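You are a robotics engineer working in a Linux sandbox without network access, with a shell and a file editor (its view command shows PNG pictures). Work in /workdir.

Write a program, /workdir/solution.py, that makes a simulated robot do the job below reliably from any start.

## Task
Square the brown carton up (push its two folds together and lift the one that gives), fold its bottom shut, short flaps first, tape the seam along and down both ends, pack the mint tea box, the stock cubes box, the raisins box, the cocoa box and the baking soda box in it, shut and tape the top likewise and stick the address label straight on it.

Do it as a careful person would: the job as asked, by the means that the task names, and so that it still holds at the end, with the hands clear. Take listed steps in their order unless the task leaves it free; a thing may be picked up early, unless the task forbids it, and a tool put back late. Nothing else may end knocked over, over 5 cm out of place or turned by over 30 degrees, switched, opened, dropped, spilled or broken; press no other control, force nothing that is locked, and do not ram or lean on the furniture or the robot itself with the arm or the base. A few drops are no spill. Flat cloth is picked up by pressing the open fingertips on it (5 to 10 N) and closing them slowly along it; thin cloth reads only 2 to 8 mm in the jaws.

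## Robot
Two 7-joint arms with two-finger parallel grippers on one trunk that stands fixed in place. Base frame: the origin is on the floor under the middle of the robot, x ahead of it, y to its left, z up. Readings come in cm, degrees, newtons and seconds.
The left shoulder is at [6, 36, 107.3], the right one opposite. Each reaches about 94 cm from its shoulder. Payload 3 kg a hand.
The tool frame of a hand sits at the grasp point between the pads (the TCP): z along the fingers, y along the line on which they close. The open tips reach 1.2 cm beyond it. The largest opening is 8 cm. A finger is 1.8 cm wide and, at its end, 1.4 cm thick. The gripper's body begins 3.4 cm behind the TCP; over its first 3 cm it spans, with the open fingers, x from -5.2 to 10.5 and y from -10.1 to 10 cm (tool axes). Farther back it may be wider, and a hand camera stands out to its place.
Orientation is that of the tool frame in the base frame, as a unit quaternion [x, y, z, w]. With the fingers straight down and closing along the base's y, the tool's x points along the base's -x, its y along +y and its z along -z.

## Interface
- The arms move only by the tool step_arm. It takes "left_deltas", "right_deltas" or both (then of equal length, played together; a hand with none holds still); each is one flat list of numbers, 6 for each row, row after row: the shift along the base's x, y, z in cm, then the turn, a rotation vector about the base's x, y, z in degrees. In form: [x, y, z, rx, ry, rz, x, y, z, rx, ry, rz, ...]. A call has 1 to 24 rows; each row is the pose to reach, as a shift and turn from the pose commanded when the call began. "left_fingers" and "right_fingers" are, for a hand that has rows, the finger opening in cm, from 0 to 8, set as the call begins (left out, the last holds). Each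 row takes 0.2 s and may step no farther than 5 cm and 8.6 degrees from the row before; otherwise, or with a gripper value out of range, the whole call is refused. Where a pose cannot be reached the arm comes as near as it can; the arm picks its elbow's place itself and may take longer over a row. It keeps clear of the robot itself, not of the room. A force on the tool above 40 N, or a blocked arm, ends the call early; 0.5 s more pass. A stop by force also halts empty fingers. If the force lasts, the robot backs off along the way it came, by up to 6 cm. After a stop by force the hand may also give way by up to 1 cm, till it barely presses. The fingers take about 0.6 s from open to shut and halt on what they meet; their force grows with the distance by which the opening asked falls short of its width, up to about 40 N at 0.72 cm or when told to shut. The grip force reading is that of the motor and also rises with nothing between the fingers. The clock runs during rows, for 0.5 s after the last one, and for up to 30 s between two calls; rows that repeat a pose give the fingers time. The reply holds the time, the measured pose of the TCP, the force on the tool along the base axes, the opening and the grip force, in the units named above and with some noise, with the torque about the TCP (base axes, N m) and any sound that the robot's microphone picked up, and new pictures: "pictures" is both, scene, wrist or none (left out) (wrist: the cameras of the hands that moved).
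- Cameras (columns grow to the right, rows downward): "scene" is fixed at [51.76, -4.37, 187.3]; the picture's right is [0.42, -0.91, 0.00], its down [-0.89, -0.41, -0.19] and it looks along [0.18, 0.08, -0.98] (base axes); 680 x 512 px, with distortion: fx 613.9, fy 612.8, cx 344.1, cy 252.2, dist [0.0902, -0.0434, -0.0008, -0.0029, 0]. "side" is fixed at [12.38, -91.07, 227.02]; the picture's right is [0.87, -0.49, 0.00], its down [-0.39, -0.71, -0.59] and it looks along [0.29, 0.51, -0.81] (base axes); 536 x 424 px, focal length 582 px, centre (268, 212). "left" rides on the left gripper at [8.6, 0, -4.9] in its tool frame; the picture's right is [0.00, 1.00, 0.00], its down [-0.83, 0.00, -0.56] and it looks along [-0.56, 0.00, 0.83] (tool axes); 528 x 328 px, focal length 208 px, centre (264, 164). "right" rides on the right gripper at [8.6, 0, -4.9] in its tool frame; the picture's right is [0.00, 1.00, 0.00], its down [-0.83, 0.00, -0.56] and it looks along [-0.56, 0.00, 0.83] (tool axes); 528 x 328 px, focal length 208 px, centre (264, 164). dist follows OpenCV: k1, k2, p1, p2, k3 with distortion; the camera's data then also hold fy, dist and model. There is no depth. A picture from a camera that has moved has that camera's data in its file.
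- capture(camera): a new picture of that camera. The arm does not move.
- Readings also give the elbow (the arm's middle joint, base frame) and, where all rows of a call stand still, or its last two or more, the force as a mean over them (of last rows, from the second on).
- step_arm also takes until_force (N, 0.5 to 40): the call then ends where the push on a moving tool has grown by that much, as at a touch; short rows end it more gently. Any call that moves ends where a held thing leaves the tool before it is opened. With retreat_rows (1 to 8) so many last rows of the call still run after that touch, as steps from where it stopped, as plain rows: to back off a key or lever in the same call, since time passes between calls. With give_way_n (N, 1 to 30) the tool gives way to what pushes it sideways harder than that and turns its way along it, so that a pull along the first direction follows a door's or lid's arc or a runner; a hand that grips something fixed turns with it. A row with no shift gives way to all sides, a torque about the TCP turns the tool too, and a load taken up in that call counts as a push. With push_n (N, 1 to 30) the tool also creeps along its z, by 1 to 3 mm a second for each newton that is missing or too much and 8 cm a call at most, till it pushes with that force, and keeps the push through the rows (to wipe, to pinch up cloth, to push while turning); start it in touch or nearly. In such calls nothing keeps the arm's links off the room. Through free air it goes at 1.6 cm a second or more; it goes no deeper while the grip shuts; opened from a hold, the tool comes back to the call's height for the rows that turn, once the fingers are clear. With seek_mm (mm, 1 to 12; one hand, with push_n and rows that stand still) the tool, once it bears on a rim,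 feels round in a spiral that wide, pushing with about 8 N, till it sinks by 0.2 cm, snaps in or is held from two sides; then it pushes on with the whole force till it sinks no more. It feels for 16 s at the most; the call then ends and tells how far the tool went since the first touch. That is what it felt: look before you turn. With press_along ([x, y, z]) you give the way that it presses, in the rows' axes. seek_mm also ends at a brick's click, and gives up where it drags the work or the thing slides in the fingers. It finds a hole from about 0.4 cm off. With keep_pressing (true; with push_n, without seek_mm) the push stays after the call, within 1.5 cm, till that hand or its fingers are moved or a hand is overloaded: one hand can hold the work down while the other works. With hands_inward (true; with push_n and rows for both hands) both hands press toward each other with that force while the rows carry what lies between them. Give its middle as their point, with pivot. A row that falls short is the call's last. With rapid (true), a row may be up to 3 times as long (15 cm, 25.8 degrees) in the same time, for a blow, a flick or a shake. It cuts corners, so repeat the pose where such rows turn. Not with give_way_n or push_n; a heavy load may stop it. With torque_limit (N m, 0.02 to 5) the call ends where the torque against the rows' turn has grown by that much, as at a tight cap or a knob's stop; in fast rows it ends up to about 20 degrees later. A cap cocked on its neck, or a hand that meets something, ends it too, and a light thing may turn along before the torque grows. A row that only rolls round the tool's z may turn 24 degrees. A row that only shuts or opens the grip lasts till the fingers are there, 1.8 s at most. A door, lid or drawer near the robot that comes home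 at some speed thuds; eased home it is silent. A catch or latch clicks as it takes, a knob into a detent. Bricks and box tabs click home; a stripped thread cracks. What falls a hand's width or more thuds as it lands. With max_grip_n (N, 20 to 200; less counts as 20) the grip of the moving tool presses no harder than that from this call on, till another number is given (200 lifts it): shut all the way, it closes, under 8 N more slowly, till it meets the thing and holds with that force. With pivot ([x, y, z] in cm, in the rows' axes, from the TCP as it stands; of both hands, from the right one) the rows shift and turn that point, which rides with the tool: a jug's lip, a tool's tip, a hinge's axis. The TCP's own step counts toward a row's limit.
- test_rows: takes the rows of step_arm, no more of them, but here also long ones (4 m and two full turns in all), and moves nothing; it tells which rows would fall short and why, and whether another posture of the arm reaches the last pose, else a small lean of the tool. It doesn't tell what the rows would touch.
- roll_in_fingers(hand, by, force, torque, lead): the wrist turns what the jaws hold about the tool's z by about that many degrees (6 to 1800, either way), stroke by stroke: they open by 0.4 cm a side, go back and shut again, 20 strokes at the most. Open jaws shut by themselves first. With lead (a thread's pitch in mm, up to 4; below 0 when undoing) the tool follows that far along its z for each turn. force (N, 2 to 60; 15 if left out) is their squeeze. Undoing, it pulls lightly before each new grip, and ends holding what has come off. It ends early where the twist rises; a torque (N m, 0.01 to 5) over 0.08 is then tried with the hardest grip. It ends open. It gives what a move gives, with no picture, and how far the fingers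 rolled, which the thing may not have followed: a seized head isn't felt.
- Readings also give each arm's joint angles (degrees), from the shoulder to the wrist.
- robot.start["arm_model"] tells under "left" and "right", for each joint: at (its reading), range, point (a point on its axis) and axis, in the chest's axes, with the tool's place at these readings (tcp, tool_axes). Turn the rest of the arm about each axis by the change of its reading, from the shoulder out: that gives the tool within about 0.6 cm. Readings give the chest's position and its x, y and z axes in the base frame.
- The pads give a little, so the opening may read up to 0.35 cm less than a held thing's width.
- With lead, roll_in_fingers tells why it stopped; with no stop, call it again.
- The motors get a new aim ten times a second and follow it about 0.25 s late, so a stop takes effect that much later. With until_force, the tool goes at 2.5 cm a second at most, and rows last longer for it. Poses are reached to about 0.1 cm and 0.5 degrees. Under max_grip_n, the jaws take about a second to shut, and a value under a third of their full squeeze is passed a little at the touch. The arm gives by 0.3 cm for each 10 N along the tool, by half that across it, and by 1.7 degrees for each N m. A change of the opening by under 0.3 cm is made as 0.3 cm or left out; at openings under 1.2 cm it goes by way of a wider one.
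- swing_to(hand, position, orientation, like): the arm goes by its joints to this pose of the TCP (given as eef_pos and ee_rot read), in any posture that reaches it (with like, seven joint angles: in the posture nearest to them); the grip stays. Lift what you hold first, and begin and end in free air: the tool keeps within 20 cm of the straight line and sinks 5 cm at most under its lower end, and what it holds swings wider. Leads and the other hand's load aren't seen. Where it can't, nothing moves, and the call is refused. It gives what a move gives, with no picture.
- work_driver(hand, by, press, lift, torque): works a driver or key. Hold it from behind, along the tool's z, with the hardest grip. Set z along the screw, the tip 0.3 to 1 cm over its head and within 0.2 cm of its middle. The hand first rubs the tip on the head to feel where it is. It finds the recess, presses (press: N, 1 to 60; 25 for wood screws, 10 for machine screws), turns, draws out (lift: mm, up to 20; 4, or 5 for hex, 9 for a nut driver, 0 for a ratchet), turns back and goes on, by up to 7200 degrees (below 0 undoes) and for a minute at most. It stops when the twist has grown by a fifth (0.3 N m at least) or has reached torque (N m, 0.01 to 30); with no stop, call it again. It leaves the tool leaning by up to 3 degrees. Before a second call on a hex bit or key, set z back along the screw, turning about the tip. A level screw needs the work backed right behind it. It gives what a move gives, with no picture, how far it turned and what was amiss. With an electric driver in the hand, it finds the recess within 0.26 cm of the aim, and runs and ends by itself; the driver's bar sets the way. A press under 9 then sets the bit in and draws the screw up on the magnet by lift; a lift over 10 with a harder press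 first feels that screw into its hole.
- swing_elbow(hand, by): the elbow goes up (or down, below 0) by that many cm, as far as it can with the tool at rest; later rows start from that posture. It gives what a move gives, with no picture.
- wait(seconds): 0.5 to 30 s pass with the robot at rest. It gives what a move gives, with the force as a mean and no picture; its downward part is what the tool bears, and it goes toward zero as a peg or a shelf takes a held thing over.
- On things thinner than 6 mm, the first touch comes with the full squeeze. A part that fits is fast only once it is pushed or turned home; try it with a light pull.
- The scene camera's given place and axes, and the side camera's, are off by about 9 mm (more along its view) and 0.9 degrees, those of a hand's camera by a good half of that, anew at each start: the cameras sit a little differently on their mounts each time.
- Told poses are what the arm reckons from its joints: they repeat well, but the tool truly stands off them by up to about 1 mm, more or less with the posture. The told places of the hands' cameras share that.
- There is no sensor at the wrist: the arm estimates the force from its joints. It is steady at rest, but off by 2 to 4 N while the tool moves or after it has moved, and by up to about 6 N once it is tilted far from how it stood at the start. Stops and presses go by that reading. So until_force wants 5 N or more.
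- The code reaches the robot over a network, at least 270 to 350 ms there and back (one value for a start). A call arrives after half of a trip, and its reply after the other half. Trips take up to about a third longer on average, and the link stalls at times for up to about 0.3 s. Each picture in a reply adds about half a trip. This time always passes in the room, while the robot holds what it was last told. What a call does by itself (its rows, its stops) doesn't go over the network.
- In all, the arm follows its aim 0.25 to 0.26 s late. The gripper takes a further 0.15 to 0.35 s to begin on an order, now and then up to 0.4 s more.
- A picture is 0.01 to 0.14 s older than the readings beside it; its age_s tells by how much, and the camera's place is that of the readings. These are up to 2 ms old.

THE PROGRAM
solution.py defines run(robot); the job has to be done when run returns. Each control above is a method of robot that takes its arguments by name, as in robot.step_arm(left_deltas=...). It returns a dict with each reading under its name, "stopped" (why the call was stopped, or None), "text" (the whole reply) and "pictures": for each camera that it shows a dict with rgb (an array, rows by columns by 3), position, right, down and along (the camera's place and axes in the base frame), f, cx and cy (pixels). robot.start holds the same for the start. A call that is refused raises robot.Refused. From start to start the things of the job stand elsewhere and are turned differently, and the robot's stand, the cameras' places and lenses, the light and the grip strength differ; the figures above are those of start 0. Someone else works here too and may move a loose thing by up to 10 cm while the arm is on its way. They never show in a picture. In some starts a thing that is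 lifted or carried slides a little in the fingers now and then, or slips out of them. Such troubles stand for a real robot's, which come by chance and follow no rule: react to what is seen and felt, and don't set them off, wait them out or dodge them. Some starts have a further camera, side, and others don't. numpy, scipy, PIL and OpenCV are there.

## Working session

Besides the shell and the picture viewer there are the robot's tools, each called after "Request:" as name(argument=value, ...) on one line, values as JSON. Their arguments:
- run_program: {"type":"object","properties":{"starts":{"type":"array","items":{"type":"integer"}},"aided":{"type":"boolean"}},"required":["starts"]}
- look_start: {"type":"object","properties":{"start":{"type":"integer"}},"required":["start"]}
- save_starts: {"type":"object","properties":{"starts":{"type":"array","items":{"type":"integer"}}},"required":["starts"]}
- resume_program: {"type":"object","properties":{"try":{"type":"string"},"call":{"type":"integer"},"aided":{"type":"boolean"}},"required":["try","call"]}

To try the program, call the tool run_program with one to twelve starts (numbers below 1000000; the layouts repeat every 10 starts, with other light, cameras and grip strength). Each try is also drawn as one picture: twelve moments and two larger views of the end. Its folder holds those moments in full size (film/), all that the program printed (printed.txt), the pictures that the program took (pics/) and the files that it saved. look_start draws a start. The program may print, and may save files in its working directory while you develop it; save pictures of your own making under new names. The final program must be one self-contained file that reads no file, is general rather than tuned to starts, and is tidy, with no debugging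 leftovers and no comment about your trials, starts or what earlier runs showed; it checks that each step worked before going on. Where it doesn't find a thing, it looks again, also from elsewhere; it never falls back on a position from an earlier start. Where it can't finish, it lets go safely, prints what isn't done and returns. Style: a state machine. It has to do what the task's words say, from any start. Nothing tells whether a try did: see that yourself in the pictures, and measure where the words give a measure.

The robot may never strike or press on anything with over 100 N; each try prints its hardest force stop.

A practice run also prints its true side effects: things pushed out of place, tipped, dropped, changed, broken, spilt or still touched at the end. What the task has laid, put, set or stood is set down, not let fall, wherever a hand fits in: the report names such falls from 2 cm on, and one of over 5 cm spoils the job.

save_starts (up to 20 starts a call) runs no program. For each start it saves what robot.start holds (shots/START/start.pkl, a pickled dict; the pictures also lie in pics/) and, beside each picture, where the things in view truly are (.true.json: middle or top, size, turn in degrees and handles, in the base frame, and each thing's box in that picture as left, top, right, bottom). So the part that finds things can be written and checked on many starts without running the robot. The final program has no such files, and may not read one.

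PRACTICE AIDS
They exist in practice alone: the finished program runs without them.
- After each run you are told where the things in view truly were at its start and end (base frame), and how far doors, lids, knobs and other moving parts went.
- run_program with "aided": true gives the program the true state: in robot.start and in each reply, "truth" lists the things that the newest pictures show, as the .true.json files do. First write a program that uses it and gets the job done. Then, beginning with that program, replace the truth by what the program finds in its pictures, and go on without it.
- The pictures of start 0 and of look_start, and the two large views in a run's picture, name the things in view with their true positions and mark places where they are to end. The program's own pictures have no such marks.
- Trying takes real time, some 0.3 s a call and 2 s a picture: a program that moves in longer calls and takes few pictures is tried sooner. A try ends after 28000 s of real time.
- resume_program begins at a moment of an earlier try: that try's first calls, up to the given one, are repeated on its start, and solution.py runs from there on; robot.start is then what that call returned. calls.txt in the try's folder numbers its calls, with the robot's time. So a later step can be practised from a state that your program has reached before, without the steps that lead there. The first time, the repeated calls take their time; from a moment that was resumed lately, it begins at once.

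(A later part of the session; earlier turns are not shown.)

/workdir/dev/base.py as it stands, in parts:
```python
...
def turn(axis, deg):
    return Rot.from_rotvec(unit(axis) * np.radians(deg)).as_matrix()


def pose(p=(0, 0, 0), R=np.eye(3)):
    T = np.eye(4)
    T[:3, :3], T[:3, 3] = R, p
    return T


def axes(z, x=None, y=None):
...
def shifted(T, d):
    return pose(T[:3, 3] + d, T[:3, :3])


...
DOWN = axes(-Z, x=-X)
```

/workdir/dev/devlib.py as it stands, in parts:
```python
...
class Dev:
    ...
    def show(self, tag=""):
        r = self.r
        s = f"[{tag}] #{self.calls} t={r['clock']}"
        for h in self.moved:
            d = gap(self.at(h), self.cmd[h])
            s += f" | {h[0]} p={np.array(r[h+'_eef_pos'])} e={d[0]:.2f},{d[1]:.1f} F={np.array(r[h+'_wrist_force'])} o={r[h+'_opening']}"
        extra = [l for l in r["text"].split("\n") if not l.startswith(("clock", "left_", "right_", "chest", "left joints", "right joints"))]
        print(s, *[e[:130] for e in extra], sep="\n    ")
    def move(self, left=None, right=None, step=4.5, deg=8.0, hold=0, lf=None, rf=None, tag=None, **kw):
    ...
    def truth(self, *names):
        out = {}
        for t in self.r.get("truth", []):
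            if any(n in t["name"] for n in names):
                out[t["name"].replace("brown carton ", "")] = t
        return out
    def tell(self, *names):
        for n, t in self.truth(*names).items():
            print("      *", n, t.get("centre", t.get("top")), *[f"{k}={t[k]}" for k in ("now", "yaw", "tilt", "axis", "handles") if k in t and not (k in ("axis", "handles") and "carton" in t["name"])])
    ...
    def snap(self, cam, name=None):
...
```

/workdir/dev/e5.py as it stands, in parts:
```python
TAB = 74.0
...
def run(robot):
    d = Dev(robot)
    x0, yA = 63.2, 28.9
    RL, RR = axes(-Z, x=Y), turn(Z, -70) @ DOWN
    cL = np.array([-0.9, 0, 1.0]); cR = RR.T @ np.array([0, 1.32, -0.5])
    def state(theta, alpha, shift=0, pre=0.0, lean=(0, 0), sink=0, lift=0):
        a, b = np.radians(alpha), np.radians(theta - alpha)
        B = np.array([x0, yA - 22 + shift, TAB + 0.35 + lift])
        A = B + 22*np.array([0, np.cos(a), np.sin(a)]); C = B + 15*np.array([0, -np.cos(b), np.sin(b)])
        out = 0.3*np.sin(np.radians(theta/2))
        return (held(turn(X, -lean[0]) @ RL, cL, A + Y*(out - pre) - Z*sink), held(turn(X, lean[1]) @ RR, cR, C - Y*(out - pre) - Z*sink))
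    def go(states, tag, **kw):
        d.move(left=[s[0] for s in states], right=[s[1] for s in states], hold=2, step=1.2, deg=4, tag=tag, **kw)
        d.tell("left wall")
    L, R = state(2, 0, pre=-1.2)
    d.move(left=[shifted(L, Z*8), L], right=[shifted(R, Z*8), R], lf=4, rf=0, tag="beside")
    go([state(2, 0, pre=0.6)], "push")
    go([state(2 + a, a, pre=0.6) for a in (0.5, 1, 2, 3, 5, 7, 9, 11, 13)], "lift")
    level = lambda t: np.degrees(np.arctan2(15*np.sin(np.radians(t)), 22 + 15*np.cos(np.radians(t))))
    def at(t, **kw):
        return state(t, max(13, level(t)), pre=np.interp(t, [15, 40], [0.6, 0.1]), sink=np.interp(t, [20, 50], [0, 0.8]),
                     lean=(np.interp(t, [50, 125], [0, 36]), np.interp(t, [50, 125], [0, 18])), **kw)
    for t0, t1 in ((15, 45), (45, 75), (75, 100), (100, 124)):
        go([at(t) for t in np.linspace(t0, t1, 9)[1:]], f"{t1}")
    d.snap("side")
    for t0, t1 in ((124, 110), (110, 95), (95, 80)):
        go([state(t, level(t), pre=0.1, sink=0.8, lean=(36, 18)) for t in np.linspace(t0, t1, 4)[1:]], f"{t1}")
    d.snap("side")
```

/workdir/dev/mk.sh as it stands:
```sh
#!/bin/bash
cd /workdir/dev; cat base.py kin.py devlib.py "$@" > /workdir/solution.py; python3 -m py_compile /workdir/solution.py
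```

View /workdir/v/a.png

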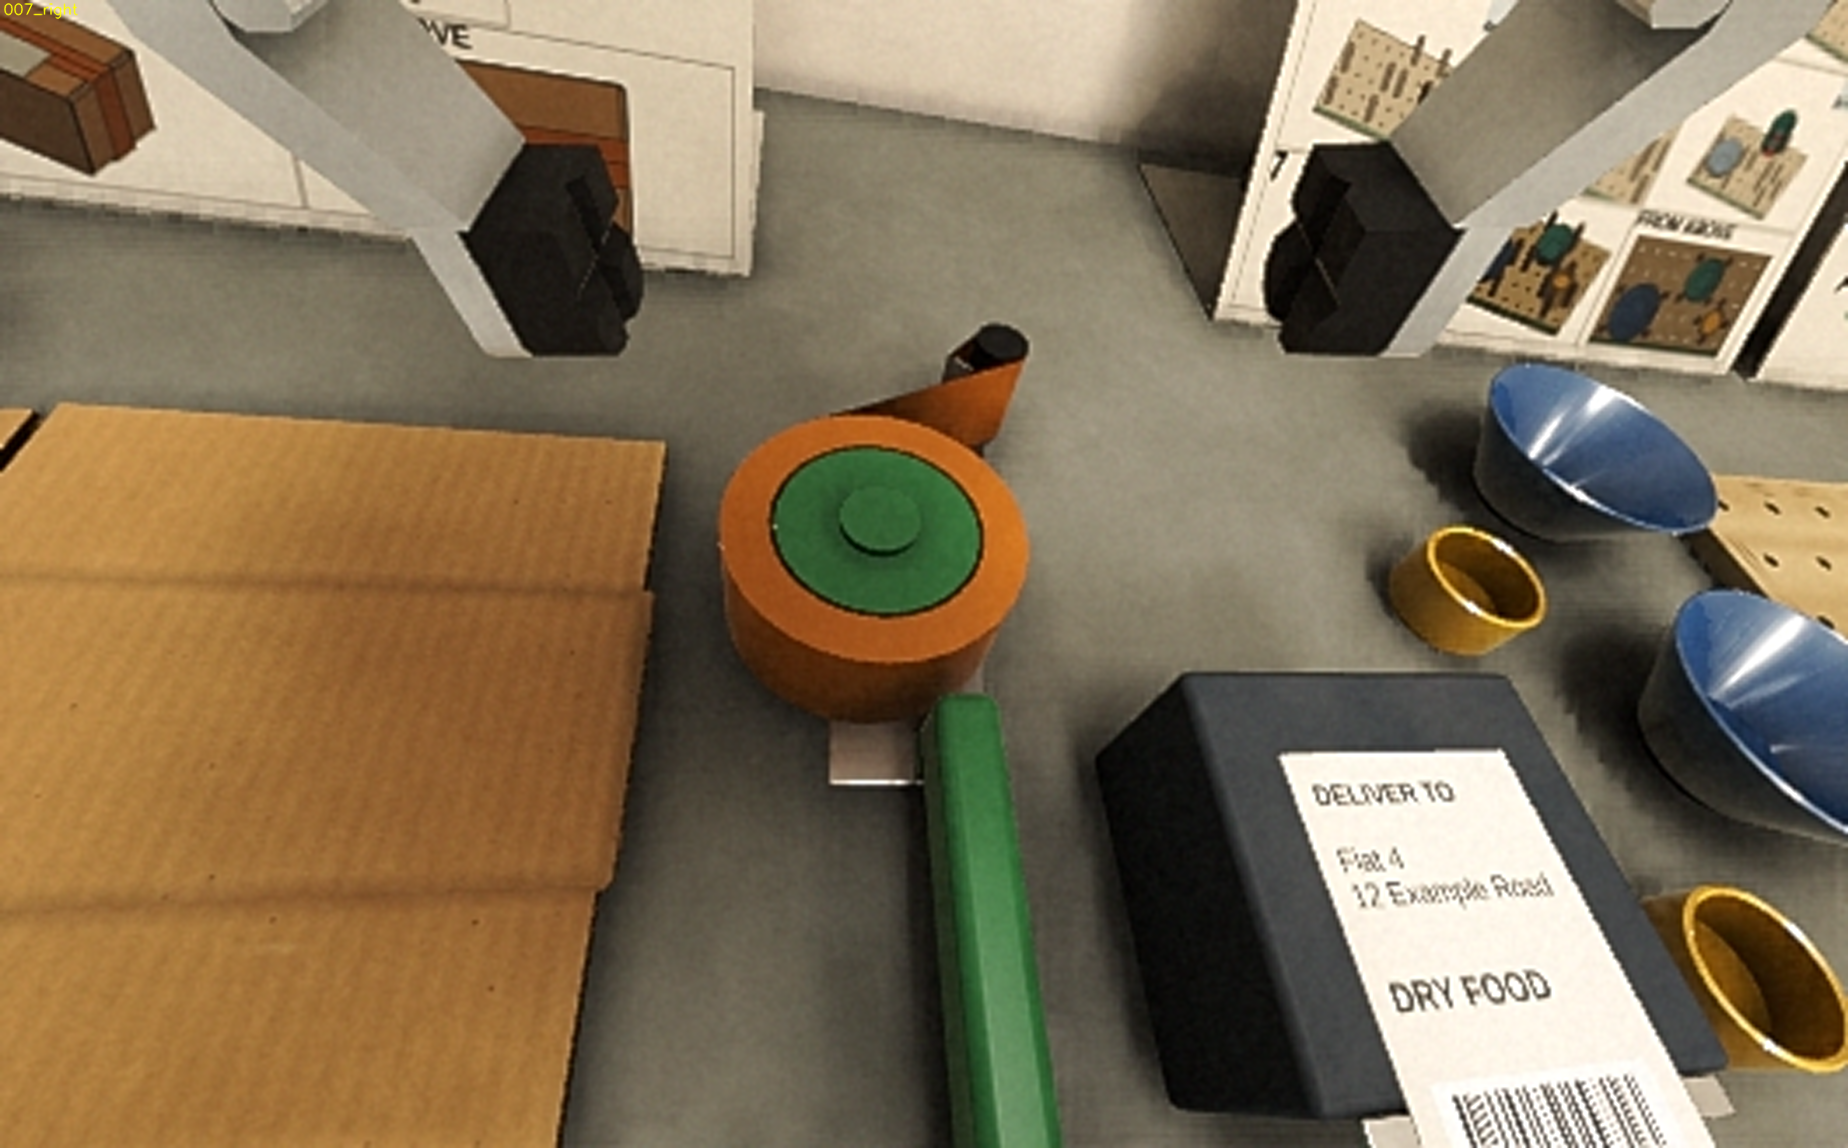

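```bash
cd /workdir/dev && python3 - <<'E'
s=open('e5.py').read()
i=s.index("    L, R = state(2, 0, pre=-1.2)")
s=s[:i]+'''    level = lambda t: np.degrees(np.arctan2(15*np.sin(np.radians(t)), 22 + 15*np.cos(np.radians(t))))
    S = []
    for s in np.linspace(0, 1, 12)[1:]:
        t = 100 - 25*s
        S.append(state(t, level(t)*(1 - s) + 0.5*s, shift=-13*s, pre=0.2, sink=0.8*(1-s), lean=(24, 12)))
    S = [(pose([L[0,3], L[1,3], max(L[2,3], 75.6)], L[:3,:3]), shifted(R, -Z*0.8*(i+1)/11)) for i, (L, R) in enumerate(S)]
    go(S, "lay")
    d.move(right=shifted(d.cmd["right"], -Y*7), step=1.5, tag="release"); d.snap("scene"); d.tell("wall")
    w = d.truth("left wall")["left wall"]; th = w["now"]
    B = np.array([x0, w["pivot"][1] + 15*np.cos(np.radians(th)) - 22, TAB + 0.35])
    def top(t, press):
        u = np.array([0, -np.cos(np.radians(t)), np.sin(np.radians(t))])
        return pose(B + (15 - press)*u + Y*2.5 + Z*(0.35 + 1.25), RR)
    d.move(right=[shifted(d.cmd["right"], Z*5), shifted(top(th, 0), Z*3), top(th, 0.3)], step=2, tag="on top")
    def arc(a, b, p0, p1, tag):
        n = int(abs(b - a)/4) + 2
        d.move(right=[top(t, p) for t, p in zip(np.linspace(a, b, n)[1:], np.linspace(p0, p1, n)[1:])], hold=2, tag=tag); d.tell("left wall")
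    arc(th, 90, 0.4, 0.5, "90")
    arc(90, 105, 0.5, 0.5, "105")
    d.move(left=[shifted(d.cmd["left"], Y*3 + Z*3), shifted(d.cmd["left"], Y*15 + Z*20)], tag="left off")
    last = 105
    for m in (145, 160, 172):
        arc(last, m, 0.4, 0.0, f"{m}")
        arc(m, 100, 0, 0.1, "back 100")
        arc(100, 85, 0.1, 0.2, "back 85")
        d.move(right=shifted(d.cmd["right"], Z*3), hold=5, step=1, tag="off"); d.snap("scene"); d.tell("left wall")
        w = d.truth("left wall")["left wall"]; last = w["now"]
        B = np.array([x0, w["pivot"][1] + 15*np.cos(np.radians(last)) - 22, TAB + 0.35])
        if m < 172: d.move(right=[shifted(top(last, 0), Z*2), top(last, 0.5)], step=1, tag="on top")
'''
open('e8.py','w').write(s)
E
./mk.sh e8.py
```

```text
(no output)
```

Request:
resume_program(try="runs/010_start1", call=11, aided=true)

```text
start 1: the program ran to its end; ended at 101 s after 26 calls; force stops 0; side effects: none; picture: runs/014_start1/film.png
truly, at the start (base frame, cm): brown carton middle [71.0, 15.5, 74.2], turned -90.0 degrees; mint tea box middle [83.2, 30.3, 76.0], turned 168.0 degrees; brown carton inside top [66.5, 15.5, 81.8], turned -90.0 degrees; stock cubes box middle [59.7, 45.1, 75.3], turned 111.0 degrees; raisins box middle [69.4, 36.4, 75.6], turned 167.0 degrees; cocoa box middle [82.6, 39.1, 76.0], turned 175.0 degrees; baking soda box middle [89.3, 21.3, 75.5], turned -49.0 degrees; address label middle [74.1, -33.5, 81.5], turned -95.0 degrees; brown carton back bottom flap middle [62.1, 0.5, 75.1], turned to 0.0 degrees (shut 90.0, open 0.0); green tape gun middle [70.5, -17.2, 76.9], turned -7.0 degrees; brown carton left bottom flap middle [62.5, 19.0, 74.8], turned to 0.0 degrees (shut 90.0, open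 0.0); brown carton back wall middle [71.0, 0.5, 75.1], turned to 178.0 degrees (shut 90.0, open 0.0); brown carton front bottom flap middle [62.1, 15.5, 74.2], turned to 0.0 degrees (shut 90.0, open 0.0); brown carton left wall middle [71.0, 19.0, 74.8], turned to 2.0 degrees (shut 90.0, open 0.0); label feeder middle [76.7, -33.7, 77.7], turned -95.0 degrees; brown carton back top flap middle [79.9, 0.5, 75.1], turned to 0.0 degrees (shut 90.0, open 0.0)
truly, at the end (base frame, cm): brown carton middle [62.6, 7.9, 74.2], turned -82.0 degrees; mint tea box middle [83.2, 30.3, 76.0], turned 168.0 degrees; brown carton inside top [58.1, 7.2, 81.9], turned -82.0 degrees; stock cubes box middle [59.7, 45.1, 75.3], turned 111.0 degrees; raisins box middle [69.4, 36.4, 75.6], turned 167.0 degrees; cocoa box middle [82.6, 39.1, 76.0], turned 175.0 degrees; baking soda box middle [89.3, 21.3, 75.5], turned -49.0 degrees; address label middle [74.1, -33.5, 81.5], turned -95.0 degrees; brown carton back wall middle [64.4, -5.1, 81.8], turned to 151.3 degrees (shut 90.0, open 0.0); brown carton back bottom flap middle [55.6, -6.4, 81.7], turned to 0.0 degrees (shut 90.0, open 0.0); brown carton back top flap middle [73.2, -3.9, 81.9], turned to -0.6 degrees (shut 90.0, open 0.0); brown carton left wall middle [61.9, 12.4, 78.2], turned to 28.7 degrees (shut 90.0, open 0.0); brown carton left bottom flap middle [53.5, 11.1, 78.1], turned to 0.0 degrees (shut 90.0, open 0.0); brown carton front bottom flap middle [53.8, 6.6, 74.2], turned to 0.7 degrees (shut 90.0, open 0.0); brown carton left top flap middle [70.3, 13.6, 78.2], turned to 0.0 degrees (shut 90.0, open 0.0); green tape gun middle [70.5, -17.2, 76.9], turned -7.0 degrees
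truly, parts that move: brown carton back bottom flap turns from 90 (shut) to 0 (open) degrees: 0 at the start, 0 to 0 on the way, 0 at the end; brown carton left bottom flap turns from 90 (shut) to 0 (open) degrees: 0 at the start, 0 to 0 on the way, 0 at the end; brown carton back wall turns from 90 (shut) to 0 (open) degrees: 178 at the start, 80.9 to 178 on the way, 151.3 at the end; brown carton front bottom flap turns from 90 (shut) to 0 (open) degrees: 0 at the start, 0 to 0.8 on the way, 0.7 at the end; brown carton left wall turns from 90 (shut) to 0 (open) degrees: 2 at the start, 2 to 99.1 on the way, 28.7 at the end; brown carton back top flap turns from 90 (shut) to 0 (open) degrees: 0 at the start, -0.6 to 0 on the way, -0.6 at the end; brown carton left top flap turns from 90 (shut) to 0 (open) degrees: 0 at the start, 0 to 0 on the way, 0 at the end; brown carton front top flap turns from 90 (shut) to 0 (open) degrees: 0 at the start, 0 to 0.2 on the way, 0.2 at the end
[lay] #1 t=32.0 | l p=[63.09 17.06 75.53] e=0.14,0.3 F=[3.7 2.7 1.5] o=4.01 | r p=[ 63.18 -11.45  88.14] e=0.09,0.2 F=[-0.5  1.1 -0.1] o=0.0
      * left wall [63.0, 13.9, 81.7] now=76.7
[release] #2 t=33.9 | r p=[ 63.2  -18.36  88.15] e=0.14,0.1 F=[-2.   0.3  0.7] o=0.0
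      * left wall [63.0, 10.5, 80.1] now=47.9
      * back wall [63.1, -5.6, 85.7] now=132.1
[on top] #4 t=36.9 | r p=[ 63.22 -13.85  86.82] e=0.06,0.3 F=[ 0.1 -0.4  3.7] o=0.0
[90] #5 t=40.3 | r p=[63.13 -3.91 90.34] e=0.19,0.3 F=[ 0.5 -2.4 -0.4] o=0.0
      * left wall [62.9, 10.5, 79.9] now=46.6
[105] #6 t=42.4 | r p=[63.21 -0.23 89.91] e=0.08,0.3 F=[-1.7 -0.4 -0.9] o=0.0
      * left wall [62.9, 10.4, 79.9] now=46.6
[left off] #7 t=44.5 | l p=[63.1  32.03 95.42] e=0.22,0.4 F=[0.8 1.4 0. ] o=3.99
[145] #8 t=48.0 | r p=[63.16  8.3  84.46] e=0.12,0.3 F=[-0.1 -0.4 -1.1] o=0.0
      * left wall [62.8, 10.7, 79.6] now=42.6
[back 100] #9 t=51.6 | r p=[63.16 -1.34 90.56] e=0.14,0.3 F=[-1.6  0.3 -1.9] o=0.0
      * left wall [62.8, 10.7, 79.6] now=42.6
[back 85] #10 t=53.7 | r p=[63.16 -5.29 90.65] e=0.07,0.3 F=[-2.2  0.1 -1.8] o=0.0
      * left wall [62.8, 10.7, 79.6] now=42.6
[off] #11 t=56.1 | r p=[63.17 -5.27 93.61] e=0.11,0.3 F=[-1.2 -1.1 -2.3] o=0.0
      * left wall [62.8, 10.7, 79.6] now=42.6
[on top] #13 t=60.3 | r p=[ 63.17 -14.1   85.72] e=0.06,0.4 F=[-0.1 -0.7  0. ] o=0.0
[160] #15 t=68.3 | r p=[63.16 10.75 81.  ] e=0.14,0.3 F=[-0.8 -0.7  0. ] o=0.0
      * left wall [62.3, 11.4, 78.5] now=30.3
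[back 100] #16 t=72.8 | r p=[63.15 -0.78 90.53] e=0.14,0.3 F=[-1.3  0.9 -0.4] o=0.0
      * left wall [62.3, 11.5, 78.7] now=33.7
[back 85] #17 t=74.9 | r p=[63.19 -4.7  90.65] e=0.07,0.3 F=[-0.7  0.1 -1.4] o=0.0
      * left wall [62.3, 11.5, 78.7] now=33.7
[off] #18 t=77.4 | r p=[63.17 -4.71 93.61] e=0.10,0.3 F=[-0.7 -0.6 -0.6] o=0.0
      * left wall [62.3, 11.5, 78.7] now=33.7
[on top] #20 t=82.0 | r p=[ 63.14 -13.8   83.92] e=0.13,0.4 F=[-2.8  0.2  2.3] o=0.0
[172] #22 t=91.0 | r p=[63.21 13.11 78.07] e=0.08,0.3 F=[-1.3  1.7  3.2] o=0.0
      * left wall [62.0, 12.5, 76.6] now=9.3
[back 100] #23 t=96.1 | r p=[63.17  0.87 90.56] e=0.13,0.3 F=[-1.7 -1.3 -0.2] o=0.0
      * left wall [61.9, 12.4, 78.2] now=28.7
[back 85] #24 t=98.1 | r p=[63.14 -3.06 90.63] e=0.10,0.3 F=[0.1 0.6 0.6] o=0.0
      * left wall [61.9, 12.4, 78.2] now=28.7
[off] #25 t=100.5 | r p=[63.19 -3.05 93.58] e=0.13,0.3 F=[-2.   1.6 -0.9] o=0.0
      * left wall [61.9, 12.4, 78.2] now=28.7
```

```bash
cd /workdir/dev && python3 - <<'E'
s=open('e5.py').read()
i=s.index("    L, R = state(2, 0, pre=-1.2)")
s=s[:i]+'''    level = lambda t: np.degrees(np.arctan2(15*np.sin(np.radians(t)), 22 + 15*np.cos(np.radians(t))))
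    S = [state(t, level(t), pre=0.2, sink=0.8, lean=(36, 18)) for t in (118, 112, 106, 100)]
    for s in np.linspace(0, 1, 12)[1:]:
        t = 100 - 22*s
        L, R = state(t, level(t)*(1 - s) + 0.5*s, shift=-13*s, pre=0.2, sink=0.8*(1-s), lean=(36 - 6*s, 18 - 10*s))
        S.append((pose([L[0,3], L[1,3], max(L[2,3], 75.7)], L[:3,:3]), shifted(R, -Z*0.8*s)))
    go(S, "lay")
    d.move(right=shifted(d.cmd["right"], -Y*6), step=1.5, tag="release")
    d.move(right=shifted(d.cmd["right"], Z*6), left=[shifted(d.cmd["left"], Y*3 + Z*3), shifted(d.cmd["left"], Y*15 + Z*20)])
    d.snap("scene"); d.tell("wall")
    def look():
        w = d.truth("left wall")["left wall"]; th = w["now"]
        return th, np.array([x0, w["pivot"][1] + 15*np.cos(np.radians(th)) - 22, TAB + 0.35])
    th, B = look()
    W = 3.0
    def vee(t, press, back=0):
        # fingertips' inner edges on both outer faces
        r = np.radians(t); u = np.array([0, -np.cos(r), np.sin(r)])
        pitch = max(45, t/2)
        R = turn(X, 90 - pitch) @ DOWN
        corner = B + (15 - press)*u + 0.35/np.sin(r/2)*np.array([0, -np.cos(r/2), np.sin(r/2)])
        p = np.radians(pitch)
        # tip line: a on the top face, b on the side face, |a-b| = W, perpendicular to tool z
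        la = W*np.cos(r - p)/np.sin(r)
        a = corner + Y*la
        mid = a - W/2*np.array([0, np.sin(p), np.cos(p)])
        return pose(mid - R[:, 2]*(1.25 + back), R)
    d.move(right=[shifted(vee(th, 0, 4), Z*3), vee(th, 0, 3), vee(th, 0.0)], step=2, rf=W, hold=2, tag="vee")
    def arc(a, b, p0, p1, tag):
        n = int(abs(b - a)/4) + 2
        d.move(right=[vee(t, p) for t, p in zip(np.linspace(a, b, n)[1:], np.linspace(p0, p1, n)[1:])], hold=2, tag=tag); d.tell("left wall")
    arc(th, 75, 0.1, 0.4, "75")
    arc(75, 90, 0.4, 0.5, "90")
    arc(90, 115, 0.5, 0.5, "115")
    last = 115
    for m in (150, 160, 168):
        arc(last, m, 0.4, 0.1, f"{m}")
        arc(m, 85, 0.1, 0.2, "back 85")
        d.move(right=vee(85, 0, 3), hold=5, step=1, tag="off"); d.snap("scene"); d.tell("left wall")
        last, B = look()
        if m < 168: d.move(right=[vee(last, 0, 2), vee(last, 0.3)], step=1, tag="vee")
'''
open('e8.py','w').write(s)
E
./mk.sh e8.py
```

```text
(no output)
```

Request:
resume_program(try="runs/010_start1", call=12, aided=true)

```text
start 1: the program ran to its end; ended at 92 s after 24 calls; force stops 3, the hardest at 60 N; side effects: lp stock on the floor; lp raisins on the floor; picture: runs/015_start1/film.png
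truly, at the start (base frame, cm): brown carton middle [71.0, 15.5, 74.2], turned -90.0 degrees; mint tea box middle [83.2, 30.3, 76.0], turned 168.0 degrees; brown carton inside top [66.5, 15.5, 81.8], turned -90.0 degrees; stock cubes box middle [59.7, 45.1, 75.3], turned 111.0 degrees; raisins box middle [69.4, 36.4, 75.6], turned 167.0 degrees; cocoa box middle [82.6, 39.1, 76.0], turned 175.0 degrees; baking soda box middle [89.3, 21.3, 75.5], turned -49.0 degrees; address label middle [74.1, -33.5, 81.5], turned -95.0 degrees; brown carton back bottom flap middle [62.1, 0.5, 75.1], turned to 0.0 degrees (shut 90.0, open 0.0); green tape gun middle [70.5, -17.2, 76.9], turned -7.0 degrees; brown carton left bottom flap middle [62.5, 19.0, 74.8], turned to 0.0 degrees (shut 90.0, open 0.0); brown carton back wall middle [71.0, 0.5, 75.1], turned to 178.0 degrees (shut 90.0, open 0.0); brown carton front bottom flap middle [62.1, 15.5, 74.2], turned to 0.0 degrees (shut 90.0, open 0.0); brown carton left wall middle [71.0, 19.0, 74.8], turned to 2.0 degrees (shut 90.0, open 0.0); label feeder middle [76.7, -33.7, 77.7], turned -95.0 degrees; brown carton back top flap middle [79.9, 0.5, 75.1], turned to 0.0 degrees (shut 90.0, open 0.0)
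truly, at the end (base frame, cm): brown carton middle [64.7, 50.6, 74.2], turned -90.0 degrees; mint tea box middle [83.2, 30.3, 76.0], turned 168.0 degrees; brown carton inside top [60.3, 50.6, 81.8], turned -90.0 degrees; stock cubes box middle [24.1, 34.0, 2.4], turned 35.0 degrees; raisins box middle [70.0, 60.7, 1.6], turned -163.0 degrees; cocoa box middle [82.6, 39.1, 76.0], turned 175.0 degrees; baking soda box middle [89.3, 21.3, 75.5], turned -49.0 degrees; address label middle [74.1, -33.5, 81.5], turned -95.0 degrees; brown carton back wall middle [64.8, 43.0, 87.4], turned to 120.8 degrees (shut 90.0, open 0.0); brown carton right wall middle [64.8, 35.6, 80.7], turned to 59.2 degrees (shut 90.0, open 0.0); brown carton back bottom flap middle [55.9, 42.9, 87.4], turned to 0.0 degrees (shut 90.0, open 0.0); brown carton right bottom flap middle [56.3, 35.6, 80.7], turned to -0.0 degrees (shut 90.0, open 0.0); brown carton back top flap middle [73.6, 43.0, 87.4], turned to 0.0 degrees (shut 90.0, open 0.0); brown carton right top flap middle [73.3, 35.7, 80.7], turned to -0.0 degrees (shut 90.0, open 0.0); brown carton left wall middle [64.7, 58.0, 80.9], turned to 59.2 degrees (shut 90.0, open 0.0); brown carton front bottom flap middle [55.9, 50.6, 74.2], turned to 0.4 degrees (shut 90.0, open 0.0)
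truly, parts that move: brown carton back bottom flap turns from 90 (shut) to 0 (open) degrees: 0 at the start, 0 to 0 on the way, 0 at the end; brown carton left bottom flap turns from 90 (shut) to 0 (open) degrees: 0 at the start, 0 to 0 on the way, 0 at the end; brown carton back wall turns from 90 (shut) to 0 (open) degrees: 178 at the start, 55.3 to 178 on the way, 120.8 at the end; brown carton front bottom flap turns from 90 (shut) to 0 (open) degrees: 0 at the start, 0 to 0.4 on the way, 0.4 at the end; brown carton left wall turns from 90 (shut) to 0 (open) degrees: 2 at the start, 2 to 124.7 on the way, 59.2 at the end; brown carton back top flap turns from 90 (shut) to 0 (open) degrees: 0 at the start, 0 to 0 on the way, 0 at the end; brown carton right wall turns from 90 (shut) to 0 (open) degrees: 99.1 at the start, 24.7 to 124.7 on the way, 59.2 at the end; brown carton left top flap turns from 90 (shut) to 0 (open) degrees: 0 at the start, 0 to 0 on the way, 0 at the end
ft wall [63.3, 17.8, 81.5] now=69.8
[115] #9 t=51.6 | r p=[63.53 -0.96 89.17] e=1.15,0.8 F=[-2.6 -6.4 19.7] o=3.13
      * left wall [63.8, 22.9, 81.6] now=72.9
[150] #10 t=53.1 | r p=[63.61  1.01 89.65] e=8.42,15.1 F=[-2.7  0.4  1.9] o=3.21
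    stops so far: 1, the hardest at 45 N
    stopped in row 4 (right hand): the force on the tool passed its limit at 45 N (the readings are from after the stop); the commande
      * left wall [63.6, 24.1, 81.7] now=77.8
[back 85] #11 t=54.4 | r p=[63.85  2.79 89.92] e=10.61,17.9 F=[-4.2  2.  -0.9] o=3.3
    stops so far: 2, the hardest at 60 N
    stopped in row 2 (right hand): the force on the tool passed its limit at 60 N (the readings are from after the stop); the commande
      * left wall [63.8, 25.2, 81.8] now=83.3
[off] #12 t=58.9 | r p=[63.33 -9.95 91.39] e=0.24,0.6 F=[-1.8  2.   3. ] o=3.55
    stops so far: 2, the hardest at 60 N
      * left wall [63.8, 22.8, 81.2] now=64.6
[vee] #14 t=62.3 | r p=[63.32 -1.8  87.63] e=0.22,0.5 F=[-2.3 -0.7  4.3] o=3.55
    stops so far: 2, the hardest at 60 N
[160] #16 t=69.4 | r p=[63.29 17.64 80.57] e=0.23,0.6 F=[-1.8 -0.2 -0.8] o=3.55
    stops so far: 2, the hardest at 60 N
      * left wall [64.6, 45.4, 79.5] now=24.7
[back 85] #17 t=74.5 | r p=[63.27  2.55 89.09] e=0.20,0.6 F=[-2.1  2.1  2.6] o=3.55
    stops so far: 2, the hardest at 60 N
      * left wall [64.7, 46.7, 78.9] now=35.2
[off] #18 t=77.2 | r p=[63.3   0.42 91.35] e=0.27,0.6 F=[-1.5  0.4  2.6] o=3.55
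    stops so far: 2, the hardest at 60 N
      * left wall [64.7, 46.7, 78.9] now=35.2
[vee] #20 t=83.2 | r p=[63.33 20.72 82.78] e=0.27,0.8 F=[-2.2  1.2  2.8] o=3.55
    stops so far: 2, the hardest at 60 N
[168] #21 t=87.4 | r p=[64.42 31.63 88.95] e=8.44,22.6 F=[-1.6  0.4  2. ] o=3.55
    right hand out of reach, approached as far as the arm can: row 17 (row 17: the arm is stretched; short by 0.8 cm and 1.0 degrees)
    stops so far: 3, the hardest at 60 N
    stopped in row 17 (left hand): the force on the tool passed its limit at 44 N (the readings are from after the stop) (hand on the 
[back 85] #22 t=88.6 | r p=[64.3  32.41 88.11] e=2.01,2.0 F=[-4.7 -2.5 -1.5] o=3.55
    right hand out of reach, approached as far as the arm can: row 1 (row 1: the arm is stretched; short by 1.6 cm and 4.0 degrees)
    stops so far: 3, the hardest at 60 N
[off] #23 t=91.8 | r p=[63.11 27.32 91.82] e=0.25,1.1 F=[-1.6  0.8  1.9] o=3.55
    stops so far: 3, the hardest at 60 N
      * left wall [64.7, 58.0, 80.9] now=59.2
```

```bash
cd /workdir && head -16 runs/015_start1/printed.txt | cut -c1-200; cat runs/015_start1/calls.txt | sed -n 12,24p
```

```text
[lay] #2 t=36.5 | l p=[63.18 17.16 75.69] e=0.02,0.4 F=[0.2 1.4 1.3] o=3.99 | r p=[ 63.14 -10.75  88.49] e=0.07,0.3 F=[-1.3 -0.3  0. ] o=0.0
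      * left wall [63.2, 14.3, 81.8] now=79.8
[release] #3 t=38.3 | r p=[ 63.18 -16.77  88.51] e=0.06,0.3 F=[-1.1  2.2 -0.4] o=0.0
      * right wall [63.2, -9.9, 81.1] now=64.6
      * back wall [63.2, -1.9, 88.1] now=115.4
      * left wall [63.2, 12.4, 81.2] now=64.6
[vee] #6 t=45.1 | r p=[ 63.19 -12.25  88.06] e=0.03,0.2 F=[-0.3  0.4  2.8] o=3.0
[75] #7 t=46.9 | r p=[63.12 -9.97 88.57] e=0.10,0.2 F=[-1.   0.2  1.4] o=3.0
      * left wall [63.3, 14.7, 81.4] now=67.2
[90] #8 t=49.0 | r p=[63.16 -6.63 89.04] e=0.04,0.3 F=[-2.2  0.4  1.7] o=3.0
      * left wall [63.3, 17.8, 81.5] now=69.8
[115] #9 t=51.6 | r p=[63.53 -0.96 89.17] e=1.15,0.8 F=[-2.6 -6.4 19.7] o=3.13
      * left wall [63.8, 22.9, 81.6] now=72.9
[150] #10 t=53.1 | r p=[63.61  1.01 89.65] e=8.42,15.1 F=[-2.7  0.4  1.9] o=3.21
    stops so far: 1, the hardest at 45 N
    stopped in row 4 (right hand): the force on the tool passed its limit at 45 N (the readings are from after the stop); the commande
12 29.2 s step_arm
13 34.8 s step_arm
14 36.5 s step_arm
15 38.3 s step_arm
16 40.5 s step_arm
17 40.9 s capture
18 45.1 s step_arm
19 46.9 s step_arm
20 49.0 s step_arm
21 51.6 s step_arm
22 53.1 s step_arm
23 54.4 s step_arm
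24 58.9 s step_arm
```

```bash
cd /workdir/dev && python3 - <<'E'
s=open('e5.py').read()
i=s.index("    L, R = state(2, 0, pre=-1.2)")
s=s[:i]+'''    d.move(right=shifted(d.cmd["right"], Z*6))
    d.snap("side"); d.tell("left wall")
    def look():
        w = d.truth("left wall")["left wall"]; th = w["now"]
        return th, np.array([x0, w["pivot"][1] + 15*np.cos(np.radians(th)) - 22, TAB + 0.35])
    th, B = look()
    W = 3.0
    def vee(t, press, back=0):
        r = np.radians(t); u = np.array([0, -np.cos(r), np.sin(r)])
        pitch = max(45, t/2)
        R = turn(X, 90 - pitch) @ DOWN
        corner = B + (15 - press)*u + 0.35/np.sin(r/2)*np.array([0, -np.cos(r/2), np.sin(r/2)])
        p = np.radians(pitch)
        la = W*np.cos(r - p)/np.sin(r)
        a = corner + Y*la
        mid = a - W/2*np.array([0, np.sin(p), np.cos(p)])
        return pose(mid - R[:, 2]*(1.25 + back), R)
    d.move(right=[shifted(vee(th, 0, 4), Z*3), vee(th, 0, 3), vee(th, 0.0)], step=2, rf=W, hold=2, tag="vee")
    def arc(a, b, p0, p1, tag):
        n = int(abs(b - a)/4) + 2
        d.move(right=[vee(t, p) for t, p in zip(np.linspace(a, b, n)[1:], np.linspace(p0, p1, n)[1:])], hold=2, tag=tag); d.tell("left wall")
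    arc(th, 88, 0.1, 0.4, "88")
    arc(88, 92, 0.4, 1.0, "92")
    d.move(left=[shifted(d.cmd["left"], Y*3 + Z*3), shifted(d.cmd["left"], Y*15 + Z*20)]); d.tell("left wall")
    arc(92, 115, 1.0, 0.7, "115")
    last = 115
    for m in (150, 160, 167):
        arc(last, m, 0.5, 0.1, f"{m}")
        arc(m, 90, 0.1, 0.5, "back 90")
        d.move(right=vee(84, 0, 3), hold=5, step=0.5, tag="off"); d.snap("scene"); d.tell("left wall")
        last, B = look()
        if m < 167:
            d.move(right=[vee(last, 0, 2), vee(last, 0.9)], step=1, tag="vee")
            arc(last, 105, 0.9, 0.9, "105"); last = 105
'''
open('e8.py','w').write(s)
E
./mk.sh e8.py
```

```text
(no output)
```

Request:
resume_program(try="runs/015_start1", call=15, aided=true)

```text
start 1: the program ran to its end; ended at 101 s after 25 calls; force stops 5, the hardest at 51 N; side effects: none; picture: runs/016_start1/film.png
truly, at the start (base frame, cm): brown carton middle [71.0, 15.5, 74.2], turned -90.0 degrees; mint tea box middle [83.2, 30.3, 76.0], turned 168.0 degrees; brown carton inside top [66.5, 15.5, 81.8], turned -90.0 degrees; stock cubes box middle [59.7, 45.1, 75.3], turned 111.0 degrees; raisins box middle [69.4, 36.4, 75.6], turned 167.0 degrees; cocoa box middle [82.6, 39.1, 76.0], turned 175.0 degrees; baking soda box middle [89.3, 21.3, 75.5], turned -49.0 degrees; address label middle [74.1, -33.5, 81.5], turned -95.0 degrees; brown carton back bottom flap middle [62.1, 0.5, 75.1], turned to 0.0 degrees (shut 90.0, open 0.0); green tape gun middle [70.5, -17.2, 76.9], turned -7.0 degrees; brown carton left bottom flap middle [62.5, 19.0, 74.8], turned to 0.0 degrees (shut 90.0, open 0.0); brown carton back wall middle [71.0, 0.5, 75.1], turned to 178.0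 degrees (shut 90.0, open 0.0); brown carton front bottom flap middle [62.1, 15.5, 74.2], turned to 0.0 degrees (shut 90.0, open 0.0); brown carton left wall middle [71.0, 19.0, 74.8], turned to 2.0 degrees (shut 90.0, open 0.0); label feeder middle [76.7, -33.7, 77.7], turned -95.0 degrees; brown carton back top flap middle [79.9, 0.5, 75.1], turned to 0.0 degrees (shut 90.0, open 0.0)
truly, at the end (base frame, cm): brown carton middle [63.9, 1.8, 74.2], turned -90.0 degrees; mint tea box middle [83.2, 30.3, 76.0], turned 168.0 degrees; stock cubes box middle [59.7, 45.1, 75.3], turned 111.0 degrees; raisins box middle [69.4, 36.4, 75.6], turned 167.0 degrees; cocoa box middle [82.6, 39.1, 76.0], turned 175.0 degrees; baking soda box middle [89.3, 21.3, 75.5], turned -49.0 degrees; address label middle [74.1, -33.5, 81.5], turned -95.0 degrees; brown carton right wall middle [63.9, -9.2, 81.9], turned to 91.7 degrees (shut 90.0, open 0.0); brown carton right bottom flap middle [55.4, -9.2, 81.9], turned to -0.0 degrees (shut 90.0, open 0.0); brown carton right top flap middle [72.4, -9.2, 81.9], turned to -0.0 degrees (shut 90.0, open 0.0); brown carton back wall middle [63.9, 2.2, 89.5], turned to 88.3 degrees (shut 90.0, open 0.0); brown carton back bottom flap middle [55.0, 2.2, 89.5], turned to 0.0 degrees (shut 90.0, open 0.0); brown carton back top flap middle [72.8, 2.3, 89.5], turned to 0.0 degrees (shut 90.0, open 0.0); green tape gun middle [70.5, -17.2, 76.9], turned -7.0 degrees; brown carton left wall middle [63.9, 13.2, 81.9], turned to 91.7 degrees (shut 90.0, open 0.0); brown carton front bottom flap middle [55.0, 1.8, 74.2], turned to 0.1 degrees (shut 90.0, open 0.0)
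truly, parts that move: brown carton back bottom flap turns from 90 (shut) to 0 (open) degrees: 0 at the start, 0 to 0 on the way, 0 at the end; brown carton left bottom flap turns from 90 (shut) to 0 (open) degrees: 0 at the start, 0 to 0 on the way, 0 at the end; brown carton back wall turns from 90 (shut) to 0 (open) degrees: 178 at the start, 45 to 178 on the way, 88.3 at the end; brown carton front bottom flap turns from 90 (shut) to 0 (open) degrees: 0 at the start, 0 to 0.1 on the way, 0.1 at the end; brown carton left wall turns from 90 (shut) to 0 (open) degrees: 2 at the start, 2 to 135 on the way, 91.7 at the end; brown carton back top flap turns from 90 (shut) to 0 (open) degrees: 0 at the start, 0 to 0 on the way, 0 at the end; brown carton right wall turns from 90 (shut) to 0 (open) degrees: 99.1 at the start, 64.2 to 135 on the way, 91.7 at the end; brown carton left top flap turns from 90 (shut) to 0 (open) degrees: 0 at the start, 0 to 0 on the way, 0 at the end
op); the command
      * left wall [63.9, 22.6, 79.5] now=135.0
[back 90] #9 t=60.1 | r p=[63.18 -6.63 89.43] e=0.41,0.4 F=[-3.1  4.  14.4] o=3.04
    stops so far: 1, the hardest at 48 N
      * left wall [63.0, 15.5, 81.8] now=94.2
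[off] #10 t=63.8 | r p=[ 63.13 -10.18  91.41] e=0.17,0.7 F=[-1.5  2.8  0.9] o=2.88
    stops so far: 1, the hardest at 48 N
      * left wall [63.0, 14.3, 81.9] now=84.5
[vee] #12 t=65.9 | r p=[63.2  -8.6  89.39] e=0.84,0.5 F=[-7.5  0.4 23.6] o=3.15
    stops so far: 1, the hardest at 48 N
[105] #13 t=68.3 | r p=[63.16 -3.6  89.  ] e=0.65,0.5 F=[-2.3  4.1 14.9] o=3.13
    stops so far: 1, the hardest at 48 N
      * left wall [63.0, 17.2, 81.5] now=106.9
[160] #14 t=71.5 | r p=[63.73  4.36 86.  ] e=5.72,8.4 F=[-0.5  0.9  3.1] o=2.9
    stops so far: 2, the hardest at 48 N
    stopped in row 12 (right hand): the force on the tool passed its limit at 46 N (the readings are from after the stop); the command
      * left wall [63.7, 21.8, 79.5] now=135.0
[back 90] #15 t=72.8 | r p=[64.17  5.08 86.05] e=12.80,28.8 F=[-3.  -1.5  4.5] o=2.88
    stops so far: 3, the hardest at 48 N
    stopped in row 3 (right hand): the force on the tool passed its limit at 45 N (the readings are from after the stop); the commande
      * left wall [64.0, 22.4, 79.5] now=135.0
[off] #17 t=82.3 | r p=[ 63.12 -10.81  91.42] e=0.17,0.2 F=[-0.8  2.3  1.7] o=2.88
    stops so far: 3, the hardest at 48 N
      * left wall [63.6, 13.9, 81.9] now=90.0
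[vee] #19 t=84.7 | r p=[63.15 -8.38 89.37] e=0.75,0.7 F=[-5.1  0.9 21.3] o=3.15
    stops so far: 3, the hardest at 48 N
[105] #20 t=86.7 | r p=[63.16 -4.67 88.87] e=0.57,0.7 F=[-4.2  4.8 14.5] o=3.19
    stops so far: 3, the hardest at 48 N
[167] #21 t=89.9 | r p=[63.71  3.33 85.98] e=7.40,12.1 F=[-1.1 -0.9  6.1] o=2.96
    stops so far: 4, the hardest at 51 N
    stopped in row 12 (right hand): the force on the tool passed its limit at 51 N (the readings are from after the stop); the command
      * left wall [64.0, 21.0, 79.5] now=135.0
[back 90] #22 t=91.2 | r p=[64.26  3.96 86.03] e=12.83,28.6 F=[-2.7 -1.   5.7] o=2.98
    stops so far: 5, the hardest at 51 N
    stopped in row 2 (right hand): the force on the tool passed its limit at 47 N (the readings are from after the stop); the commande
      * left wall [64.4, 21.6, 79.5] now=135.0
[off] #24 t=100.6 | r p=[ 63.15 -12.05  91.47] e=0.13,0.5 F=[-2.3  3.7  1.6] o=2.96
    stops so far: 5, the hardest at 51 N
      * left wall [63.9, 13.2, 81.9] now=91.7
```

```bash
cd /workdir/dev && python3 - <<'E'
s=open('e5.py').read()
i=s.index("    L, R = state(2, 0, pre=-1.2)")
s=s[:i]+'''    level = lambda t: np.degrees(np.arctan2(15*np.sin(np.radians(t)), 22 + 15*np.cos(np.radians(t))))
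    go([state(t, level(t), pre=0.1, sink=0.8, lean=(38, 18)) for t in (127, 130, 132)], "132")
    d.r = robot.wait(seconds=12); d.show("held"); d.tell("left wall")
    S = [state(t, level(t), pre=0.2, sink=0.8, lean=(38, 18)) for t in (126, 120, 114, 108, 102)]
    for s in np.linspace(0, 1, 12)[1:]:
        t = 102 - 4*s
        L, R = state(t, level(t)*(1 - s) + 0.5*s, shift=-11*s, pre=0.2, sink=0.8*(1-s), lean=(38, 18 - 10*s))
        S.append((pose([L[0,3], L[1,3], max(L[2,3], 75.7)], L[:3,:3]), shifted(R, -Z*0.8*s)))
    go(S, "lay")
    d.move(right=shifted(d.cmd["right"], -Y*5), step=1.5, tag="release")
    d.move(right=shifted(d.cmd["right"], Z*8), left=[shifted(d.cmd["left"], Y*3 + Z*3), shifted(d.cmd["left"], Y*15 + Z*20)])
    RH = axes(X, x=-Y)
    d.move(right=[pose([45, -12, 104], DOWN), pose([44, -2, 97], turn(Y, 45) @ RH), pose([44, 5, 90], RH)], left=pose([50, 35, 105], DOWN), tag="front")
    d.snap("scene"); d.tell("wall", "back bottom")
    print(d.r["right_joint angles"])
'''
open('e9.py','w').write(s)
E
./mk.sh e9.py
```

```text
(no output)
```

Request:
resume_program(try="runs/010_start1", call=12, aided=true)

```text
start 1: the program ran to its end; ended at 64 s after 9 calls; force stops 0; side effects: none; picture: runs/017_start1/film.png
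truly, at the start (base frame, cm): brown carton middle [71.0, 15.5, 74.2], turned -90.0 degrees; mint tea box middle [83.2, 30.3, 76.0], turned 168.0 degrees; brown carton inside top [66.5, 15.5, 81.8], turned -90.0 degrees; stock cubes box middle [59.7, 45.1, 75.3], turned 111.0 degrees; raisins box middle [69.4, 36.4, 75.6], turned 167.0 degrees; cocoa box middle [82.6, 39.1, 76.0], turned 175.0 degrees; baking soda box middle [89.3, 21.3, 75.5], turned -49.0 degrees; address label middle [74.1, -33.5, 81.5], turned -95.0 degrees; brown carton back bottom flap middle [62.1, 0.5, 75.1], turned to 0.0 degrees (shut 90.0, open 0.0); green tape gun middle [70.5, -17.2, 76.9], turned -7.0 degrees; brown carton left bottom flap middle [62.5, 19.0, 74.8], turned to 0.0 degrees (shut 90.0, open 0.0); brown carton back wall middle [71.0, 0.5, 75.1], turned to 178.0 degrees (shut 90.0, open 0.0); brown carton front bottom flap middle [62.1, 15.5, 74.2], turned to 0.0 degrees (shut 90.0, open 0.0); brown carton left wall middle [71.0, 19.0, 74.8], turned to 2.0 degrees (shut 90.0, open 0.0); label feeder middle [76.7, -33.7, 77.7], turned -95.0 degrees; brown carton back top flap middle [79.9, 0.5, 75.1], turned to 0.0 degrees (shut 90.0, open 0.0)
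truly, at the end (base frame, cm): brown carton middle [63.1, 4.4, 74.2], turned -89.0 degrees; mint tea box middle [83.2, 30.3, 76.0], turned 168.0 degrees; brown carton inside top [58.7, 4.3, 81.8], turned -89.0 degrees; stock cubes box middle [59.7, 45.1, 75.3], turned 111.0 degrees; raisins box middle [69.4, 36.4, 75.6], turned 167.0 degrees; cocoa box middle [82.6, 39.1, 76.0], turned 175.0 degrees; baking soda box middle [89.3, 21.3, 75.5], turned -49.0 degrees; address label middle [74.1, -33.5, 81.5], turned -95.0 degrees; brown carton back bottom flap middle [54.2, 4.9, 89.5], turned to 0.0 degrees (shut 90.0, open 0.0); brown carton left bottom flap middle [54.5, 15.8, 81.9], turned to 0.0 degrees (shut 90.0, open 0.0); brown carton right bottom flap middle [54.7, -6.6, 81.9], turned to -0.0 degrees (shut 90.0, open 0.0); brown carton front bottom flap middle [54.2, 4.3, 74.2], turned to 0.3 degrees (shut 90.0, open 0.0); brown carton back wall middle [63.1, 5.0, 89.5], turned to 87.6 degrees (shut 90.0, open 0.0); brown carton left wall middle [63.0, 15.9, 81.9], turned to 92.4 degrees (shut 90.0, open 0.0); brown carton right wall middle [63.2, -6.5, 81.9], turned to 92.4 degrees (shut 90.0, open 0.0); brown carton back top flap middle [72.0, 5.1, 89.5], turned to 0.0 degrees (shut 90.0, open 0.0)
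truly, parts that move: brown carton back bottom flap turns from 90 (shut) to 0 (open) degrees: 0 at the start, 0 to 0 on the way, 0 at the end; brown carton left bottom flap turns from 90 (shut) to 0 (open) degrees: 0 at the start, 0 to 0 on the way, 0 at the end; brown carton back wall turns from 90 (shut) to 0 (open) degrees: 178 at the start, 45 to 178 on the way, 87.6 at the end; brown carton front bottom flap turns from 90 (shut) to 0 (open) degrees: 0 at the start, 0 to 0.3 on the way, 0.3 at the end; brown carton left wall turns from 90 (shut) to 0 (open) degrees: 2 at the start, 2 to 135 on the way, 92.4 at the end; brown carton back top flap turns from 90 (shut) to 0 (open) degrees: 0 at the start, 0 to 0 on the way, 0 at the end; brown carton right wall turns from 90 (shut) to 0 (open) degrees: 99.1 at the start, 92.4 to 135 on the way, 92.4 at the end; brown carton left top flap turns from 90 (shut) to 0 (open) degrees: 0 at the start, 0 to 0 on the way, 0 at the end
[132] #1 t=31.0 | l p=[63.22 24.64 88.81] e=0.15,0.2 F=[0.9 3.8 1.4] o=3.99 | r p=[63.12  4.97 88.51] e=0.16,0.1 F=[-0.5 -3.5  1.2] o=0.0
      * left wall [63.0, 23.2, 96.1] now=135.0
[held] #1 t=43.9 | l p=[63.22 24.63 88.8 ] e=0.14,0.2 F=[1.  3.7 1.3] o=3.99 | r p=[63.13  4.97 88.52] e=0.15,0.1 F=[-0.5 -3.8  1.2] o=0.0
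      * left wall [63.0, 23.2, 96.1] now=135.0
[lay] #3 t=51.2 | l p=[63.22 19.35 75.85] e=0.18,0.9 F=[-1.   7.   1.4] o=3.99 | r p=[63.16 -3.59 88.72] e=0.06,0.2 F=[-0.5 -1.4  0.5] o=0.0
      * left wall [63.0, 17.9, 83.1] now=115.7
[release] #4 t=52.9 | r p=[63.17 -8.55 88.69] e=0.05,0.4 F=[-0.5  1.2  0.2] o=0.0
[front] #7 t=63.3 | l p=[ 50.02  34.97 105.02] e=0.04,0.2 F=[ 0.9 -0.4  0.4] o=3.99 | r p=[43.99  5.05 90.09] e=0.10,0.2 F=[-4.4 -0.3 -0.4] o=0.0
      * back bottom flap [54.2, 4.9, 89.5] now=0.0
      * back wall [63.1, 5.0, 89.5] now=87.6
      * left wall [63.0, 15.9, 81.9] now=92.4
      * right wall [63.2, -6.5, 81.9] now=92.4
[46.4, 27.8, 19.2, 134.7, -117.8, 89.1, 69.3]
```

```bash
cd /workdir/dev && cat > e10.py <<'E'
TAB = 74.0
def run(robot):
    d = Dev(robot)
    RH = axes(X, x=-Y)
    G = pose([52.8, 4.9, 89.5], RH)
    d.move(right=[shifted(G, -X*6), G], rf=3, step=2, tag="at")
    d.move(rf=0, hold=4, tag="grip"); print(d.r["right_finger_force"])
    # carton frame: origin at the middle, z toward the bottom flaps, x along the seam
    C0 = pose([63.1, 4.7, 81.85], axes(-X, x=Y))
    GinC = np.linalg.inv(C0) @ G
    def at(p, pitch, yaw):
        return pose(p, turn(Z, yaw) @ turn(Y, pitch) @ C0[:3, :3]) @ GinC
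    d.move(right=at([63.1, 4.7, 87], 0, 0), step=1, hold=2, tag="lift"); d.snap("side"); d.tell("back bottom", "back top")
    d.move(right=[at([63.1, 4.7, 92], 30, 0), at([64, 4.7, 93], 60, 0), at([65, 4.7, 93], 98, 0), at([66, 4.7, 93], 98, -90)], deg=6, hold=2, tag="turned"); d.snap("side"); d.tell("back bottom", "back top")
    d.move(right=[at([66, 4.7, 88], 98, -90), at([66, 4.7, 86.6], 90, -90)], step=0.7, deg=2, hold=2, tag="down"); d.snap("side"); d.tell("flap")
    d.move(rf=3, hold=3, tag="open")
    d.move(right=shifted(d.cmd["right"], Z*8)); d.snap("side"); d.tell("flap", "wall"); d.snap("right")
E
./mk.sh e10.py
```

```text
(no output)
```

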